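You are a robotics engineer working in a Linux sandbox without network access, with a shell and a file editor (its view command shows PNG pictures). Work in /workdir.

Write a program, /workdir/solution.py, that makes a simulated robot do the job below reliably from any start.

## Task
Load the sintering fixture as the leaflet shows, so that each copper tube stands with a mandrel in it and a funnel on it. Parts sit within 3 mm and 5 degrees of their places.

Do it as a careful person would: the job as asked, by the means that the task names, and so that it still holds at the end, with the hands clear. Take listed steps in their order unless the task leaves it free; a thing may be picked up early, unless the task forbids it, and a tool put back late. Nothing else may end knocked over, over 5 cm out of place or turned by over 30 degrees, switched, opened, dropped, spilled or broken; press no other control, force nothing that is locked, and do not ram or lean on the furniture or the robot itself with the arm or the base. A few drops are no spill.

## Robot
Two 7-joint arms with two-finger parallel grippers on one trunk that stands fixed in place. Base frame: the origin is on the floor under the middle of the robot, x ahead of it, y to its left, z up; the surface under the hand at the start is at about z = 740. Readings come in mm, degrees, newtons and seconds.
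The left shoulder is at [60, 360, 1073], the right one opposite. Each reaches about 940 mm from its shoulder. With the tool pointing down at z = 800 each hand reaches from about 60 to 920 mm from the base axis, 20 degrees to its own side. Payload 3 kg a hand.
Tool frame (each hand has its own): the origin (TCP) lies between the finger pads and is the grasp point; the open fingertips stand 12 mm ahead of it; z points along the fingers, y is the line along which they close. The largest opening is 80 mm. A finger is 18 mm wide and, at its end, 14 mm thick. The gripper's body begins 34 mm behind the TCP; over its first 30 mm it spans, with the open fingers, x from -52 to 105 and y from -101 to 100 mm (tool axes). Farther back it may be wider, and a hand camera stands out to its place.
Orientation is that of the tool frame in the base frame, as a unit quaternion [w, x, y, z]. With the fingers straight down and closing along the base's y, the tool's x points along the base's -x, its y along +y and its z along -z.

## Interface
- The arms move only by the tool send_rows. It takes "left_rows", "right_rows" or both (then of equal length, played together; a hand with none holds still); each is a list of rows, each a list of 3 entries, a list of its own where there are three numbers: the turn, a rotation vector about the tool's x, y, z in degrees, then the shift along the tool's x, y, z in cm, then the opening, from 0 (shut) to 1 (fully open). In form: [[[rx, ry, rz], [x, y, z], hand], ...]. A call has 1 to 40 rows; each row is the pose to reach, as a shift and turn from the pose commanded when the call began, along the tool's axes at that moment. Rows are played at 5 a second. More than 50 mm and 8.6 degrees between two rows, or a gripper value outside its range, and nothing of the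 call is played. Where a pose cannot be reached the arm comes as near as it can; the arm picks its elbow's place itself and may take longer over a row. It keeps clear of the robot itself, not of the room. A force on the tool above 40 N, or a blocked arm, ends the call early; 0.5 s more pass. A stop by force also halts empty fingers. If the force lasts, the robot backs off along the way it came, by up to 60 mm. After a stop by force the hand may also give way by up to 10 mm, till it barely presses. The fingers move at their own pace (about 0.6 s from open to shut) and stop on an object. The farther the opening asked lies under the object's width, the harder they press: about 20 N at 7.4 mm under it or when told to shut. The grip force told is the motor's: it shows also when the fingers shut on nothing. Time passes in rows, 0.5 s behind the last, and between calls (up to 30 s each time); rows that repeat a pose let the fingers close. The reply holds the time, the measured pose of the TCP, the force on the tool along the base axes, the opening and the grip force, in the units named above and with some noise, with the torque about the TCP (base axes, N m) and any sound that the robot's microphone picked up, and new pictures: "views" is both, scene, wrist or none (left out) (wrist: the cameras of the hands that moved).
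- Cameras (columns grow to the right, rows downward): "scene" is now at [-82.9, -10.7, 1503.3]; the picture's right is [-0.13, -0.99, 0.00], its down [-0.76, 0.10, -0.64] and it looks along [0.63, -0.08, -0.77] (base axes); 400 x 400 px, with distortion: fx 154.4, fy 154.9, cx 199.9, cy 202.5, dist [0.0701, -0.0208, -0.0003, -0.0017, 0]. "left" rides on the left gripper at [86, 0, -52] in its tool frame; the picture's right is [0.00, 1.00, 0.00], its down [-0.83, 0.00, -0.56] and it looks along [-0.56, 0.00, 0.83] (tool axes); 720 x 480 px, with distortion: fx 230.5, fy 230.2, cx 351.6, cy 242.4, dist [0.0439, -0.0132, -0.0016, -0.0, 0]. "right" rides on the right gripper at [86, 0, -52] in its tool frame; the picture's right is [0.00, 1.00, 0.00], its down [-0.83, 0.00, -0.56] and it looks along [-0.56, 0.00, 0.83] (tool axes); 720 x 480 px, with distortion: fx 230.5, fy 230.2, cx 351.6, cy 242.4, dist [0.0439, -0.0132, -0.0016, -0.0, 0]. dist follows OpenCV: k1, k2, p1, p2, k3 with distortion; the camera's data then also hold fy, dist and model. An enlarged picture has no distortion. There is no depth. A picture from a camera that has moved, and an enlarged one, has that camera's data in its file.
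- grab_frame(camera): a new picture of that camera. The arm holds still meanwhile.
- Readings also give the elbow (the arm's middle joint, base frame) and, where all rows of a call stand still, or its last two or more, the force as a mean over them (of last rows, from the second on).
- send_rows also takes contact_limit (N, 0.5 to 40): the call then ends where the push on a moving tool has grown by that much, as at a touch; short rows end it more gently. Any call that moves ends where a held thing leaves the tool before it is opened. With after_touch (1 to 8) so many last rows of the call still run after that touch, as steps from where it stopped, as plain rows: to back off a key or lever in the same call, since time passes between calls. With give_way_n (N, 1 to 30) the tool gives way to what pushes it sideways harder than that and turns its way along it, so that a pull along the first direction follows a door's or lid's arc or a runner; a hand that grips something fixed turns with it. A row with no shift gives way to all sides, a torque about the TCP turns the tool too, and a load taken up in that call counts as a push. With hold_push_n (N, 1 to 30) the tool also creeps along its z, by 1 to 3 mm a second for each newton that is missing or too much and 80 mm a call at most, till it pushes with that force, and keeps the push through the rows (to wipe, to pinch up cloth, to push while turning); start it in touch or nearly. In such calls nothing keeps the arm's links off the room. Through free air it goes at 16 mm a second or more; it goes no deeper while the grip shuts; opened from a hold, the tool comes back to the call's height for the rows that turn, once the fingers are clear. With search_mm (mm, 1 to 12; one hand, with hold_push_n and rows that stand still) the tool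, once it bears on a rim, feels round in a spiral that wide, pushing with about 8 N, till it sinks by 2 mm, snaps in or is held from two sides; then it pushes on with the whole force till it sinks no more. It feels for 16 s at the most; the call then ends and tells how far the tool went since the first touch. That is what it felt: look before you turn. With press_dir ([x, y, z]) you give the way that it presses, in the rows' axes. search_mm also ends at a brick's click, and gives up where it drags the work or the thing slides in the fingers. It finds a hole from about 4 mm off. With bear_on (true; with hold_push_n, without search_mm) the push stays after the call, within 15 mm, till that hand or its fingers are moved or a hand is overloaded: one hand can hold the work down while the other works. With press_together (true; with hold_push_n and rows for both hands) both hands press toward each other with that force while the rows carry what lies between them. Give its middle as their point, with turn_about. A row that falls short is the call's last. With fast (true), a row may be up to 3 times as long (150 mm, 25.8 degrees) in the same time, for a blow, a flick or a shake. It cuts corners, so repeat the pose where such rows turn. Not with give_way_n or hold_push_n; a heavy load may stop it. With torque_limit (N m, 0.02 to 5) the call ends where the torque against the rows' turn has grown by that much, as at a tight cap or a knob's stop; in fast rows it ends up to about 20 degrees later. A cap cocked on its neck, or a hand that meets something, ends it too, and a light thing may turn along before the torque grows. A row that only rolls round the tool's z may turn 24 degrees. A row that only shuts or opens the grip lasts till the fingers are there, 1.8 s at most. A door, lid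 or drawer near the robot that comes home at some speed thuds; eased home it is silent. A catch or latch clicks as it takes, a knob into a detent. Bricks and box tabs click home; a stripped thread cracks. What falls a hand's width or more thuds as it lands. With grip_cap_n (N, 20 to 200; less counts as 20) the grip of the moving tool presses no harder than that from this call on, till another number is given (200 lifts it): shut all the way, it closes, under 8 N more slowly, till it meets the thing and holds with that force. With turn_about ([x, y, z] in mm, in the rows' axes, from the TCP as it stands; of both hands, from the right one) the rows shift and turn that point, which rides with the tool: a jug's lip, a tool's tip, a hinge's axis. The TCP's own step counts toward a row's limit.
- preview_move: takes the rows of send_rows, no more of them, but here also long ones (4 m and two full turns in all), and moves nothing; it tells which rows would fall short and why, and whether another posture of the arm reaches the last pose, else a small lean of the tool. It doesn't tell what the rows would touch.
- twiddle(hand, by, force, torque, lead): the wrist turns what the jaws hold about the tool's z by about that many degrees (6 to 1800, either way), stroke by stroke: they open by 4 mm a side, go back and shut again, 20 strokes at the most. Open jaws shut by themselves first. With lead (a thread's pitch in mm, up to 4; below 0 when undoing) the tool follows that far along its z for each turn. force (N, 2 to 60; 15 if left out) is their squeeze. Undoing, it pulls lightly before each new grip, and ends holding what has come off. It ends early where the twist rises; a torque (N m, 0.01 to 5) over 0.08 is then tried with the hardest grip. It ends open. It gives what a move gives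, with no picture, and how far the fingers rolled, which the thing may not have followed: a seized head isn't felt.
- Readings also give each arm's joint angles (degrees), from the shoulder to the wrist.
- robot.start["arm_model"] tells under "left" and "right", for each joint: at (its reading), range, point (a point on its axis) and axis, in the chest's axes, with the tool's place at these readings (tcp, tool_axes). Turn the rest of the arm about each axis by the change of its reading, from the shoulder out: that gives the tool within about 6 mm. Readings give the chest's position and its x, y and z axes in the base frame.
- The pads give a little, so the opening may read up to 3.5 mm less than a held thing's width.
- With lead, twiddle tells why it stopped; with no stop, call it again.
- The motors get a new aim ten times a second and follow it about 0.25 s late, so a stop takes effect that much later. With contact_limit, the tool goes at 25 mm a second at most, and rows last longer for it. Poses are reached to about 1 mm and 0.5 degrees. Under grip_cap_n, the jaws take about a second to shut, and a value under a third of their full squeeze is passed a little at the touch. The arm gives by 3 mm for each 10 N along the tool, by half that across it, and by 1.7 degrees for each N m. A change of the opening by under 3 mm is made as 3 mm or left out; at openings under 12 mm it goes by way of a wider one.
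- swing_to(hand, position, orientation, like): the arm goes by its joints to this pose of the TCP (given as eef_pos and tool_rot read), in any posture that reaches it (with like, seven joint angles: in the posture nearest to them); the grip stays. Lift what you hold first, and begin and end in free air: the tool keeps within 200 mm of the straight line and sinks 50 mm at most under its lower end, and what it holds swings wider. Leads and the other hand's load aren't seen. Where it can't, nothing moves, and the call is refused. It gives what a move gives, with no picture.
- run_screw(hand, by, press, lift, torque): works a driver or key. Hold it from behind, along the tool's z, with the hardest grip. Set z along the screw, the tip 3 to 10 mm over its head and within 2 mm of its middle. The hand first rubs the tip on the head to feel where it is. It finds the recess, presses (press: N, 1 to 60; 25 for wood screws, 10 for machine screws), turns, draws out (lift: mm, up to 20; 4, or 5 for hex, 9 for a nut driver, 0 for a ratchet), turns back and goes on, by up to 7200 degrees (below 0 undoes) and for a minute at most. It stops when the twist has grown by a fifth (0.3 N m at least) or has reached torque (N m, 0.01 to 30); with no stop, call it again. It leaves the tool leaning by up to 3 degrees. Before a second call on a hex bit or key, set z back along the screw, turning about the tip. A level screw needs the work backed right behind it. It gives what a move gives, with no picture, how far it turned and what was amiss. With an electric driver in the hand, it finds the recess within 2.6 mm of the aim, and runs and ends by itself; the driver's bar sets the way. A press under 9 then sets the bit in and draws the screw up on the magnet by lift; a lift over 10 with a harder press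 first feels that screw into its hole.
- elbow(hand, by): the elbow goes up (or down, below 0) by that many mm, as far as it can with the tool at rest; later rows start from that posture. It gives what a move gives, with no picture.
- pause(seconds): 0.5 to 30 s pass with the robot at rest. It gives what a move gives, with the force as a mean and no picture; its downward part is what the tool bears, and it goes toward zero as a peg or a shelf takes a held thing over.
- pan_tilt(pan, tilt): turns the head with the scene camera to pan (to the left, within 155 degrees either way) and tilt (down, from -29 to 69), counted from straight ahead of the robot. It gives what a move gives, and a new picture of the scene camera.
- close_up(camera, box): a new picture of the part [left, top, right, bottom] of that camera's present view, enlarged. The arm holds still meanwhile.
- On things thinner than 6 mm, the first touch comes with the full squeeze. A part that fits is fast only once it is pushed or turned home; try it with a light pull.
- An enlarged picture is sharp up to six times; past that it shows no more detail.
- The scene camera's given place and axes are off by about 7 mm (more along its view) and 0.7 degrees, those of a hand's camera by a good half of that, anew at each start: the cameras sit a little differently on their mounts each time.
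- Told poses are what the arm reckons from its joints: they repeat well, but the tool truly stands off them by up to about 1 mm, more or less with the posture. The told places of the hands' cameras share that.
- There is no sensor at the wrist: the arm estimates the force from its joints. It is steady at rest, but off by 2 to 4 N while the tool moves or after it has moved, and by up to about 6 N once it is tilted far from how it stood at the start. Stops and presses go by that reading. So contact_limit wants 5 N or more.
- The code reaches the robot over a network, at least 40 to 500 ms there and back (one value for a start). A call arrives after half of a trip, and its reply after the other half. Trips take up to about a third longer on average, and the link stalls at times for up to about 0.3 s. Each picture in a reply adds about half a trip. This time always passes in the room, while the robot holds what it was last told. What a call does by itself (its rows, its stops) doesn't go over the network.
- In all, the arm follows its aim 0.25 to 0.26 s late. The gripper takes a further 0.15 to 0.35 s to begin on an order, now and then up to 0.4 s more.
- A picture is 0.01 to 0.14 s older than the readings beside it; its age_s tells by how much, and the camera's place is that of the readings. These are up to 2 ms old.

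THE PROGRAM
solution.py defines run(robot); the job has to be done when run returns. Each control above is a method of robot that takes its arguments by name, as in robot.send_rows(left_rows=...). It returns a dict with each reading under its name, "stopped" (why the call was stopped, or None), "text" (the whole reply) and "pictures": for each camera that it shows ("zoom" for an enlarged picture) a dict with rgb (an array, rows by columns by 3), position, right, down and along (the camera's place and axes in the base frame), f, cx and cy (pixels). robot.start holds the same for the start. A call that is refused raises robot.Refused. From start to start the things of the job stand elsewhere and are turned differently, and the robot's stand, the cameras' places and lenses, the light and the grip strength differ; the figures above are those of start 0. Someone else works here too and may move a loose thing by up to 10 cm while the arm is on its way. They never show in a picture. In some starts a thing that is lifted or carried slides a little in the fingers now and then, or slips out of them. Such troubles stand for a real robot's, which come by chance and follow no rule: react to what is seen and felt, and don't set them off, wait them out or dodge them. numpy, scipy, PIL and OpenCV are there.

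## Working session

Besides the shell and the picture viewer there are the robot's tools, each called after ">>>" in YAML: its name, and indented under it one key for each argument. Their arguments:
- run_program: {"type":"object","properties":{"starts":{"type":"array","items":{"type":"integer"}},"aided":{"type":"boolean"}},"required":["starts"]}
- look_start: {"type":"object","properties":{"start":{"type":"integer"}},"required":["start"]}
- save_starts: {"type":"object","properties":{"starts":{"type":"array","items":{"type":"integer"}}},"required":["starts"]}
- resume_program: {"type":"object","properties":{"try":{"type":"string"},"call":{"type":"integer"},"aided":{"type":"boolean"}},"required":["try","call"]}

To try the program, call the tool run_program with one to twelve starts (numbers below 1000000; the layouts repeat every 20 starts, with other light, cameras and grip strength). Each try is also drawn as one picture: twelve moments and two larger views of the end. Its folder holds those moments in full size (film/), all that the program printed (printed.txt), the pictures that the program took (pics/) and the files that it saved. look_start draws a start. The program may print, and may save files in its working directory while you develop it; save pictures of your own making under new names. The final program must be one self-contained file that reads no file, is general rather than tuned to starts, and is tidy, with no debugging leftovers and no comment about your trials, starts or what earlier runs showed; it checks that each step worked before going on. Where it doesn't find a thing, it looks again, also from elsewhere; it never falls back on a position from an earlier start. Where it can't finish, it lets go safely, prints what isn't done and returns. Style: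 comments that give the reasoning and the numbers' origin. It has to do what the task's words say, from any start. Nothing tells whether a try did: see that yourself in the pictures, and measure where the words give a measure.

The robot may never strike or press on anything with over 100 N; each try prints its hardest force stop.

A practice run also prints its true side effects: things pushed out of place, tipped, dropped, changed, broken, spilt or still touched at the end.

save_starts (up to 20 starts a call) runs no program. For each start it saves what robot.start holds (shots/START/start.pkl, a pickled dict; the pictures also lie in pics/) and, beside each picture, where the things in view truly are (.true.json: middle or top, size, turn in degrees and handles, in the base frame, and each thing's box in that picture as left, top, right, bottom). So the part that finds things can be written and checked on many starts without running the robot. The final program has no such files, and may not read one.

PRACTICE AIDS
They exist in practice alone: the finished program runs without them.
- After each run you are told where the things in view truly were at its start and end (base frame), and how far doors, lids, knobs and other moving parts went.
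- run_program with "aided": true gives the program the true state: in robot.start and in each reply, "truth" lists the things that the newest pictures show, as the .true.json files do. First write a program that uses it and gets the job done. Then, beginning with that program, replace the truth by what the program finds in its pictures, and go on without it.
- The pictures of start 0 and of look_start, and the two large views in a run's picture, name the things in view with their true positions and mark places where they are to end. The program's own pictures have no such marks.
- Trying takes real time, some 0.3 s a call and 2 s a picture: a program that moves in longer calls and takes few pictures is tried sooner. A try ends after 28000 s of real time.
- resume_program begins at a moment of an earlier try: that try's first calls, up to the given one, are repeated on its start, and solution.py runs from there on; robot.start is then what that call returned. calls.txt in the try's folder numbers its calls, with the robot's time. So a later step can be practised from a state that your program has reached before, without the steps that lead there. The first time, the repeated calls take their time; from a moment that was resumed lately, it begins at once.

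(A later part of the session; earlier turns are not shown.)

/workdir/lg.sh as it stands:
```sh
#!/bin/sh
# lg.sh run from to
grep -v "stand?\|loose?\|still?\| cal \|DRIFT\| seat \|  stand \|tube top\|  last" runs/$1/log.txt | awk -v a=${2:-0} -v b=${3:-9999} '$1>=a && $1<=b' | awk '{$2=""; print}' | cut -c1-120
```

>>> run_program:
  starts: [63,64,65,66,68,69]

```text
start 63: the program ran to its end; ended at 569 s after 301 calls; force stops 0; side effects: none; picture: runs/048_start63/film.png
truly, at the start (base frame, mm): ceramic post middle [505.0, 152.0, 792.0], turned -99.0 degrees; ceramic post middle [498.0, 109.0, 792.0], turned -99.0 degrees; guide bar middle [757.0, 1.0, 746.0], turned 90.0 degrees; swaged tube middle [722.0, 271.0, 801.0], turned -120.0 degrees; swaged tube middle [700.0, 233.0, 801.0], turned -120.0 degrees; swaged tube middle [678.0, 195.0, 801.0], turned -120.0 degrees; steel mandrel middle [568.0, -207.0, 813.0], turned -97.0 degrees; steel mandrel middle [563.0, -251.0, 813.0], turned -97.0 degrees; steel mandrel middle [558.0, -295.0, 813.0], turned -97.0 degrees; powder funnel middle [608.0, 53.0, 765.0], turned 38.0 degrees; powder funnel middle [560.0, -49.0, 765.0], turned -138.0 degrees; powder funnel middle [618.0, -404.0, 765.0], turned -4.0 degrees; post stand middle [502.0, 131.0, 755.0], turned -99.0 degrees; tube stand middle [700.0, 233.0, 755.0], turned -120.0 degrees; mandrel stand middle [563.0, -251.0, 755.0], turned -97.0 degrees
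truly, at the end (base frame, mm): ceramic post middle [660.0, -145.0, 791.0], turned -86.0 degrees; ceramic post middle [660.0, 45.0, 791.0], turned -114.0 degrees; guide bar middle [660.0, -50.0, 819.0], turned 90.0 degrees; swaged tube middle [660.0, -98.0, 803.0], turned -165.0 degrees; swaged tube middle [660.0, -50.0, 803.0], turned -165.0 degrees; swaged tube middle [660.0, -2.0, 803.0], turned -135.0 degrees; steel mandrel middle [661.0, -98.0, 823.0], turned -114.0 degrees; steel mandrel middle [660.0, -50.0, 824.0], turned -113.0 degrees; steel mandrel middle [660.0, -2.0, 823.0], turned -69.0 degrees; powder funnel middle [661.0, -50.0, 850.0], turned 144.0 degrees; powder funnel middle [660.0, -98.0, 850.0], turned -109.0 degrees; powder funnel middle [660.0, -2.0, 850.0], turned 71.0 degrees
The fixture is loaded.

start 64: the program ran to its end; ended at 486 s after 301 calls; force stops 0; side effects: none; picture: runs/048_start64/film.png
truly, at the start (base frame, mm): ceramic post middle [503.0, 283.0, 792.0], turned -119.0 degrees; ceramic post middle [482.0, 245.0, 792.0], turned -119.0 degrees; guide bar middle [455.0, 0.0, 746.0], turned 89.0 degrees; swaged tube middle [688.0, 290.0, 801.0], turned -111.0 degrees; swaged tube middle [672.0, 249.0, 801.0], turned -111.0 degrees; swaged tube middle [656.0, 207.0, 801.0], turned -111.0 degrees; steel mandrel middle [662.0, -237.0, 813.0], turned -69.0 degrees; steel mandrel middle [678.0, -278.0, 813.0], turned -69.0 degrees; steel mandrel middle [694.0, -319.0, 813.0], turned -69.0 degrees; powder funnel middle [527.0, 35.0, 765.0], turned -83.0 degrees; powder funnel middle [748.0, -152.0, 765.0], turned -112.0 degrees; powder funnel middle [556.0, -309.0, 765.0], turned 60.0 degrees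; mandrel stand middle [678.0, -278.0, 755.0], turned -69.0 degrees; post stand middle [493.0, 264.0, 755.0], turned -119.0 degrees; sintering leaflet middle [940.0, -16.0, 873.0], turned -103.0 degrees; tube stand middle [672.0, 249.0, 755.0], turned -111.0 degrees
truly, at the end (base frame, mm): ceramic post middle [660.0, -95.0, 791.0], turned -29.0 degrees; ceramic post middle [660.0, 95.0, 791.0], turned -134.0 degrees; guide bar middle [660.0, 0.0, 819.0], turned 90.0 degrees; swaged tube middle [660.0, -48.0, 803.0], turned -170.0 degrees; swaged tube middle [660.0, 48.0, 803.0], turned -155.0 degrees; swaged tube middle [660.0, 0.0, 803.0], turned -126.0 degrees; steel mandrel middle [660.0, 0.0, 823.0], turned -52.0 degrees; steel mandrel middle [660.0, -48.0, 823.0], turned -23.0 degrees; steel mandrel middle [660.0, 47.0, 823.0], turned -7.0 degrees; powder funnel middle [660.0, 0.0, 850.0], turned -68.0 degrees; powder funnel middle [660.0, -48.0, 850.0], turned -82.0 degrees; powder funnel middle [660.0, 48.0, 850.0], turned -179.0 degrees; post stand middle [492.0, 264.0, 755.0], turned -119.0 degrees
The fixture is loaded.

start 65: the program ran to its end; ended at 599 s after 326 calls; force stops 0; side effects: none; picture: runs/048_start65/film.png
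truly, at the start (base frame, mm): ceramic post middle [528.0, 102.0, 792.0], turned -91.0 degrees; ceramic post middle [527.0, 58.0, 792.0], turned -91.0 degrees; guide bar middle [559.0, -152.0, 746.0], turned -126.0 degrees; swaged tube middle [724.0, 247.0, 801.0], turned -119.0 degrees; swaged tube middle [703.0, 209.0, 801.0], turned -119.0 degrees; swaged tube middle [681.0, 170.0, 801.0], turned -119.0 degrees; steel mandrel middle [617.0, -289.0, 813.0], turned -90.0 degrees; steel mandrel middle [616.0, -333.0, 813.0], turned -90.0 degrees; steel mandrel middle [616.0, -377.0, 813.0], turned -90.0 degrees; powder funnel middle [538.0, -8.0, 765.0], turned -122.0 degrees; powder funnel middle [535.0, -389.0, 765.0], turned 92.0 degrees; powder funnel middle [768.0, -407.0, 765.0], turned 23.0 degrees; tube stand middle [703.0, 209.0, 755.0], turned -119.0 degrees; mandrel stand middle [616.0, -333.0, 755.0], turned -90.0 degrees; post stand middle [527.0, 80.0, 755.0], turned -91.0 degrees
truly, at the end (base frame, mm): ceramic post middle [710.0, -5.0, 791.0], turned -121.0 degrees; ceramic post middle [710.0, -195.0, 791.0], turned -122.0 degrees; guide bar middle [710.0, -100.0, 819.0], turned -90.0 degrees; swaged tube middle [710.0, -100.0, 803.0], turned -59.0 degrees; swaged tube middle [710.0, -52.0, 803.0], turned -75.0 degrees; swaged tube middle [710.0, -148.0, 803.0], turned -45.0 degrees; steel mandrel middle [710.0, -53.0, 823.0], turned -106.0 degrees; steel mandrel middle [710.0, -148.0, 823.0], turned -106.0 degrees; steel mandrel middle [710.0, -101.0, 823.0], turned -76.0 degrees; powder funnel middle [710.0, -101.0, 850.0], turned -122.0 degrees; powder funnel middle [710.0, -52.0, 850.0], turned -163.0 degrees; powder funnel middle [710.0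, -148.0, 850.0], turned 67.0 degrees
The fixture is loaded.

start 66: the program ran to its end; ended at 188 s after 104 calls; force stops 0; side effects: sin post0 broken; picture: runs/048_start66/film.png
truly, at the start (base frame, mm): ceramic post middle [463.0, 169.0, 792.0], turned -86.0 degrees; ceramic post middle [466.0, 125.0, 792.0], turned -86.0 degrees; guide bar middle [498.0, -24.0, 746.0], turned 36.0 degrees; swaged tube middle [728.0, 242.0, 801.0], turned -86.0 degrees; swaged tube middle [731.0, 198.0, 801.0], turned -86.0 degrees; swaged tube middle [734.0, 155.0, 801.0], turned -86.0 degrees; steel mandrel middle [703.0, -318.0, 813.0], turned -64.0 degrees; steel mandrel middle [722.0, -357.0, 813.0], turned -64.0 degrees; steel mandrel middle [742.0, -397.0, 813.0], turned -64.0 degrees; powder funnel middle [738.0, 40.0, 765.0], turned 111.0 degrees; powder funnel middle [507.0, -149.0, 765.0], turned -18.0 degrees; powder funnel middle [627.0, -315.0, 765.0], turned -177.0 degrees; tube stand middle [731.0, 198.0, 755.0], turned -86.0 degrees; post stand middle [465.0, 147.0, 755.0], turned -86.0 degrees; mandrel stand middle [722.0, -357.0, 755.0], turned -64.0 degrees
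truly, at the end (base frame, mm): ceramic post middle [12499.0, 8499.0, -59978.0], turned -124.0 degrees; ceramic post middle [659.0, 44.0, 791.0], turned -101.0 degrees; guide bar middle [659.0, -51.0, 806.0], turned 91.0 degrees; swaged tube middle [728.0, 242.0, 801.0], turned -86.0 degrees; swaged tube middle [731.0, 198.0, 801.0], turned -86.0 degrees; swaged tube middle [734.0, 155.0, 801.0], turned -86.0 degrees; steel mandrel middle [703.0, -318.0, 813.0], turned -64.0 degrees; steel mandrel middle [722.0, -357.0, 813.0], turned -64.0 degrees; steel mandrel middle [742.0, -397.0, 813.0], turned -64.0 degrees; powder funnel middle [738.0, 40.0, 765.0], turned 111.0 degrees; powder funnel middle [507.0, -149.0, 765.0], turned -18.0 degrees; powder funnel middle [627.0, -315.0, 765.0], turned -177.0 degrees
Not finished: something was heard to break. Not put in: 3 x tube, 3 x mandrel, 3 x funnel.

start 68: the program ran to its end; ended at 479 s after 293 calls; force stops 0; side effects: none; picture: runs/048_start68/film.png
truly, at the start (base frame, mm): ceramic post middle [539.0, 167.0, 792.0], turned -60.0 degrees; ceramic post middle [561.0, 129.0, 792.0], turned -60.0 degrees; guide bar middle [430.0, -112.0, 746.0], turned 97.0 degrees; swaged tube middle [680.0, 205.0, 801.0], turned -77.0 degrees; swaged tube middle [690.0, 162.0, 801.0], turned -77.0 degrees; swaged tube middle [699.0, 120.0, 801.0], turned -77.0 degrees; steel mandrel middle [597.0, -298.0, 813.0], turned -61.0 degrees; steel mandrel middle [618.0, -337.0, 813.0], turned -61.0 degrees; steel mandrel middle [639.0, -376.0, 813.0], turned -61.0 degrees; powder funnel middle [735.0, -152.0, 765.0], turned 136.0 degrees; powder funnel middle [497.0, 2.0, 765.0], turned -74.0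 degrees; powder funnel middle [431.0, -501.0, 765.0], turned 81.0 degrees; mandrel stand middle [618.0, -337.0, 755.0], turned -61.0 degrees; post stand middle [550.0, 148.0, 755.0], turned -60.0 degrees; tube stand middle [690.0, 162.0, 755.0], turned -77.0 degrees; graphite carton middle [935.0, 400.0, 795.0], turned -93.0 degrees
truly, at the end (base frame, mm): ceramic post middle [610.0, -195.0, 791.0], turned -119.0 degrees; ceramic post middle [610.0, -5.0, 791.0], turned -59.0 degrees; guide bar middle [610.0, -100.0, 819.0], turned 90.0 degrees; swaged tube middle [610.0, -100.0, 803.0], turned -92.0 degrees; swaged tube middle [610.0, -52.0, 803.0], turned -77.0 degrees; swaged tube middle [610.0, -148.0, 803.0], turned -91.0 degrees; steel mandrel middle [609.0, -53.0, 823.0], turned -30.0 degrees; steel mandrel middle [609.0, -101.0, 823.0], turned -32.0 degrees; steel mandrel middle [609.0, -148.0, 823.0], turned -31.0 degrees; powder funnel middle [609.0, -147.0, 850.0], turned 136.0 degrees; powder funnel middle [609.0, -99.0, 850.0], turned -29.0 degrees; powder funnel middle [610.0, -52.0, 850.0], turned 156.0 degrees
The fixture is loaded.

start 69: the program ran to its end; ended at 663 s after 330 calls; force stops 0; side effects: none; picture: runs/048_start69/film.png
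truly, at the start (base frame, mm): ceramic post middle [578.0, 262.0, 792.0], turned -98.0 degrees; ceramic post middle [572.0, 218.0, 792.0], turned -98.0 degrees; guide bar middle [595.0, 44.0, 746.0], turned -78.0 degrees; swaged tube middle [732.0, 186.0, 801.0], turned -64.0 degrees; swaged tube middle [751.0, 147.0, 801.0], turned -64.0 degrees; swaged tube middle [771.0, 107.0, 801.0], turned -64.0 degrees; steel mandrel middle [617.0, -175.0, 813.0], turned -74.0 degrees; steel mandrel middle [629.0, -218.0, 813.0], turned -74.0 degrees; steel mandrel middle [642.0, -260.0, 813.0], turned -74.0 degrees; powder funnel middle [768.0, -6.0, 765.0], turned 129.0 degrees; powder funnel middle [717.0, -236.0, 765.0], turned -151.0 degrees; powder funnel middle [522.0, -352.0, 765.0], turned 157.0 degrees; post stand middle [575.0, 240.0, 755.0], turned -98.0 degrees; mandrel stand middle [629.0, -218.0, 755.0], turned -74.0 degrees; tube stand middle [751.0, 147.0, 755.0], turned -64.0 degrees
truly, at the end (base frame, mm): ceramic post middle [710.0, 45.0, 791.0], turned 174.0 degrees; ceramic post middle [710.0, -145.0, 791.0], turned -6.0 degrees; guide bar middle [710.0, -50.0, 819.0], turned -90.0 degrees; swaged tube middle [710.0, -2.0, 803.0], turned -78.0 degrees; swaged tube middle [710.0, -50.0, 803.0], turned -48.0 degrees; swaged tube middle [710.0, -98.0, 803.0], turned -48.0 degrees; steel mandrel middle [710.0, -2.0, 823.0], turned -91.0 degrees; steel mandrel middle [710.0, -98.0, 823.0], turned -73.0 degrees; steel mandrel middle [710.0, -51.0, 823.0], turned -28.0 degrees; powder funnel middle [710.0, -50.0, 850.0], turned -36.0 degrees; powder funnel middle [710.0, -2.0, 850.0], turned -166.0 degrees; powder funnel middle [710.0, -98.0, 850.0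], turned -128.0 degrees
The fixture is loaded.
```

```bash
cd /workdir && python an.py 048 | cut -c1-125; sh lg.sh 048_start66 46 104 | grep -v "swing\|found\|stand\|leaflet"; python rv.py 048_start66 c 95 100 | cut -c1-140; cat exp1.py | head -40 | cut -c1-200
```

```text
== 048_start63 ['301', '568']
    46  shift guide bar 15.53 9.35 [445.9 -111.0 740.0] 0.00
  guid  84  pick guide bar right 10.35 [749.9 -31.9 753.2] 89.62 0.00 60
  funn 275  steady [0.0 0.0 0.0] 0.00 0.00
  min sight 0.63 steady 0.00 seat 0.57 hand 0.67 side 0.49 check 0.70 last 0.75
== 048_start64 ['301', '486']
  post  81  down 15.79 [-0.1 -0.1 15.8] [0.0 -0.9 0.5]
  post  82  down 14.89 [-0.6 0.2 14.9] [-0.9 0.9 0.4]
  post  83  put -95.00 1.03 150.00 11.71
  min sight 0.60 steady 0.72 seat 0.61 hand 0.62 side 0.50 check 0.65 last 0.78
== 048_start65 ['326', '599']
  tube 155  STOP left [702.7 208.3 887.7] stopped in row 5 (left hand): the held thing left the tool; the commanded pose is n
  tube 155  SLIPPED [702.7 208.3 887.7] [0.2 -0.6 44.7] 0.00 []
  tube 163  stand tube 1.09 [702.1 208.1 739.7] 1
  tube 172  STOP left [701.9 207.9 886.9] stopped in row 4 (left hand): the held thing left the tool; the commanded pose is n
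  tube 172  SLIPPED [701.9 207.9 886.9] [-0.2 -0.1 44.2] 0.00 []
  tube 180  stand tube 1.10 [702.1 208.0 739.7] 1
  min sight 0.65 steady 0.60 seat 0.58 hand 0.61 side 0.40 check 0.67 last 0.63
== 048_start66 ['104', '188']
  min sight 0.74 steady 0.68 seat 0.71 hand 0.61 side 0.59 check 0.76
== 048_start68 ['293', '479']
  min sight 0.65 steady 0.68 seat 0.61 hand 0.61 side 0.51 check 0.62 last 0.74
== 048_start69 ['330', '663']
    46  shift funnel 3.66 inf [495.0 -89.8 740.0] 0.00
  min sight 0.65 steady 0.67 seat 0.60 hand 0.67 side 0.55 check 0.70 last 0.72
46  pick post right 0.39 [462.8 167.0 808.9] 60.00 0.00 32
50  sight [-0.0 -0.0 0.1] 0.77
53  steady [0.0 -0.1 0.2] 0.26 0.74
54  grip 17.60 [-0.2 -0.0 57.2] [0.7 -1.1 1.3]
55  put -95.00 0.30 30.00 -0.15
60  hand [0.1 -0.3 -0.0] 0.61 [0.2 -0.3 0.0] 0.61 [58.7 63.6 59.3]
62  down 0.61 [0.2 0.2 0.6] [0.0 0.4 1.0]
65  check [-1.1 -0.2 2.1] 0.42 0.76 0.76
65  pick post right 0.28 [465.6 124.4 809.4] 45.00 0.00 32
69  sight [-0.2 -0.1 0.3] 0.75
72  steady [-0.1 -0.3 -0.1] 0.18 0.77
73  grip 17.90 [1.0 -0.0 56.6] [-0.5 0.9 -0.4]
74  put 95.00 0.06 45.00 0.09
79  hand [0.1 -0.5 0.4] 0.65 [0.1 -0.4 0.4] 0.65 [65.6 64.3 69.7]
81  down 1.06 [-0.0 0.0 1.1] [1.3 0.9 1.4]
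84  check [-0.3 -0.2 1.6] 0.28 0.77 0.77
84  pick guide bar right 1.38 [498.3 -24.7 754.8] 35.93 -12.00 50
88  sight [-0.2 0.1 0.2] 0.00 0.74 0.74
91  steady [0.0 0.4 -0.0] 0.00 0.68
92  grip 35.70 [-3.1 0.0 15.3] [-0.9 -1.0 2.4]
93  put 0.00 0.85 90.08 -12.23
98  hand [-0.2 -0.2 -0.2] 0.68 [-0.2 -0.2 -0.2] 0.68 [66.7 67.9 70.4]
100  down -0.04 [0.1 0.8 -0.0] [-0.3 0.5 -0.6]
96 right 5 [-0.5  0.   2.4] None [596.1, -49.8, 882.8] [0.6, -1.6, -1.0] 35.7 [9.9, 31.8, 25.1, 104.7, -28.5, 56.4, -39.7] 
99 right 4 [-0.6 -6.4  2.8] None [660.6, -49.6, 854.4] [0.3, -0.4, 0.6] 35.7 [11.8, 43.0, 22.1, 89.8, -30.2, 59.5, -43.2] 
100 right 14 [-0.7 -0.   3.1] 7.0 [661.0, -49.0, 829.1] [-0.3, 0.5, -0.6] 35.7 [12.5, 45.6, 21.2, 89.2, -31.0, 57.6, -42.5] stopped in row 1
import numpy as np, cv2
from scipy.spatial.transform import Rotation as Ro
PLAN=[0]*20; SEED=1
def run(robot):
    H="left" if robot.start["left_finger_gap"]<45 else "right"; O="right" if H=="left" else "left"
    S={"r":robot.start}; rng=np.random.default_rng(SEED); out=[]
    def pose():
        w,*q=S["r"][H+"_tool_rot"]; return np.array(S["r"][H+"_eef_pos"]),Ro.from_quat([*q,w])
    p0,R0=pose()
    def go(ps,R,o,**k):
        p,Rn=pose()
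        S["r"]=robot.send_rows(**{H+"_rows":[[(Rn.inv()*R).as_rotvec(degrees=True).tolist(),(Rn.inv().apply(np.array(s)-p)/10).tolist(),o/80] for s in ps]},**k); return S["r"]
    def stay(o): S["r"]=robot.send_rows(**{H+"_rows":[[[0,0,0],[0,0,0],o/80]]*2}); return S["r"]
    def truth():
        T=robot.grab_frame(camera=O)["truth"]; T=T["things"] if isinstance(T,dict) else T
        return [t for t in T if t["name"]=="ceramic post"],[t for t in T if t["name"]=="guide bar"]
    Z=np.array([0,0,1.0]); last=np.array([t["yaw"] for t in truth()[0]])
    out.append(str(last))
    for k,s in enumerate(PLAN):
        go([p0+Z*h for h in(3,8,16,25,25)],R0,0)
        d=np.r_[rng.normal(0,0.7,2),0]; R=Ro.from_rotvec(rng.normal(0,0.3,3),degrees=True)*R0
        go([p0+d+Z*25]*2,R,0); p,R=pose()
        if s==2: r=go([p-Z*h for h in np.linspace(2.3,22.5,10)],R,0,contact_limit=7.0)
        else: r=go([p-Z*h for h in np.arange(2.46,32.1,2.46)],R,0,contact_limit=7.0)
        short=r[H+"_eef_pos"][2]-p0[2]
        if short>6: out.append(f"{s}:miss"); continue
        if s==1: S["r"]=robot.send_rows(**{H+"_rows":[[[0,0,0],(R.inv().apply(2*Z)/10).tolist(),0]]*2})
        r=stay(50); stop=r["stopped"]
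        P,B=truth()
        if len(P)<2 or not B or any(abs(t["centre"][2]-791)>1 for t in P) or abs(B[0]["centre"][2]-819)>1:
            out.append(f"{s}:WRECK {np.round(d,1)} {short:.1f} {[t['centre'] for t in P+B]}"); break
        y=np.array([t["yaw"] for t in P]); spin=abs((y-last+180)%360-180).max(); last=y
        out.append(f"{s}:{spin:.0f}"+("!" if stop else ""))
        go([p0]*2,R0,50); stay(0)
    print(" ".join(out))
```

```bash
cd /workdir && ls && wc -l src/*.py && cat explib.py && cat exp10.py
```

```text
an.py
base2.py
base_dev.py
build.sh
cal.pkl
core.py
dev.py
ds.py
ed.py
exp0.py
exp1.py
exp10.py
exp2.py
exp3.py
exp4.py
exp5.py
exp6.py
exp7.py
exp8.py
exp9.py
explib.py
fit0.py
fit1.py
fr.py
lay.py
lg.sh
o1.txt
o2.txt
off.py
pics
q.py
replay.py
runs
rv.py
sheet.py
shots
slides.py
slips.py
solution.py
src
src_v1
src_v2a
start0
t1.py
t10.py
t11.py
t12.py
t13.py
t14.py
t15.py
t16.py
t17.py
t18.py
t19.py
t2.py
t20.py
t21.py
t22.py
t23.py
t24.py
t25.py
t26.py
t27.py
t28.py
t29.py
t3.py
t4.py
t5.py
t6.py
t7.py
t8.py
t9.py
v.png
v2.png
x.pkl
  309 src/a_geometry.py
  310 src/b_vision.py
  127 src/c_survey.py
  178 src/d_arm.py
  221 src/e_plan.py
  649 src/f_job.py
   66 src/z_dev.py
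 1860 total
import numpy as np
from scipy.spatial.transform import Rotation as Ro
Z=np.array([0,0,1.0])
class X:
    def __init__(s,robot,H=None):
        s.robot=robot; s.r=robot.start; s.H=H or ("left" if robot.start["left_finger_gap"]<45 else "right"); s.O="right" if s.H=="left" else "left"; s.out=[]; s.y=None
    def pose(s):
        w,*q=s.r[s.H+"_tool_rot"]; return np.array(s.r[s.H+"_eef_pos"]),Ro.from_quat([*q,w])
    @property
    def f(s): return np.array(s.r[s.H+"_wrist_force"])
    @property
    def gap(s): return s.r[s.H+"_finger_gap"]
    def send(s,rows,**k):
        r=s.r=s.robot.send_rows(**{s.H+"_rows":rows},**k)
        if r["stopped"] and "as much as was asked" not in r["stopped"]: s.out.append("!"+r["stopped"][17:60])
        if "heard" in r["text"]: s.out.append([l for l in r["text"].split("\n") if "heard" in l][0])
        return r
    def go(s,ps,R,o,**k):
        p,Rn=s.pose(); return s.send([[(Rn.inv()*R).as_rotvec(degrees=True).tolist(),(Rn.inv().apply(np.array(q)-p)/10).tolist(),o/80] for q in ps],**k)
    def stay(s,o,n=2,**k): return s.send([[[0,0,0],[0,0,0],o/80]]*n,**k)
    def truth(s,level=True,cam=None):
        T=s.robot.grab_frame(camera=cam or s.O)["truth"]; T=T["things"] if isinstance(T,dict) else T
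        P,B=[t for t in T if t["name"]=="ceramic post"],[t for t in T if t["name"]=="guide bar"]; s.T=P+B
        if len(P)<2 or not B or any(abs(t["centre"][2]-791)>1 for t in P) or (level and abs(B[0]["centre"][2]-819)>1) or np.linalg.norm(np.mean([t["centre"] for t in P],0)[:2]-B[0]["centre"][:2])>3.5:
            s.out.append(f"WRECK {[(t['centre'],t['tilt']) for t in P+B]}"); raise StopIteration
        y=np.array([t["yaw"] for t in P]); spin=abs((y-(y if s.y is None else s.y)+180)%360-180).max(); s.y=y
        return f"s{spin:.0f}"
    def tilts(s): return "t"+"".join(str(int(t["tilt"])) for t in s.T)
def v(a,n=1): return ",".join(f"{x:.{n}f}" for x in a)
def settle(x,p,R,o,tol=0.25,n=6):
    for _ in range(n):
        if np.linalg.norm((x.pose()[0]-p)*[1,1,0.6])<tol: break
        x.go([p]*2,R,o)
N=14
def run(robot):
    x=X(robot); p0,R0=x.pose(); x.truth(); print([t['yaw'] for t in x.T])
    try:
        for k in range(N):
            if k: x.go([p0]*2,R0,50); x.stay(0)
            x.truth(); x.out.append(x.tilts()); x.stay(50); x.stay(50,3); x.out.append(x.truth())
    except StopIteration: pass
    print(" ".join(x.out))
```

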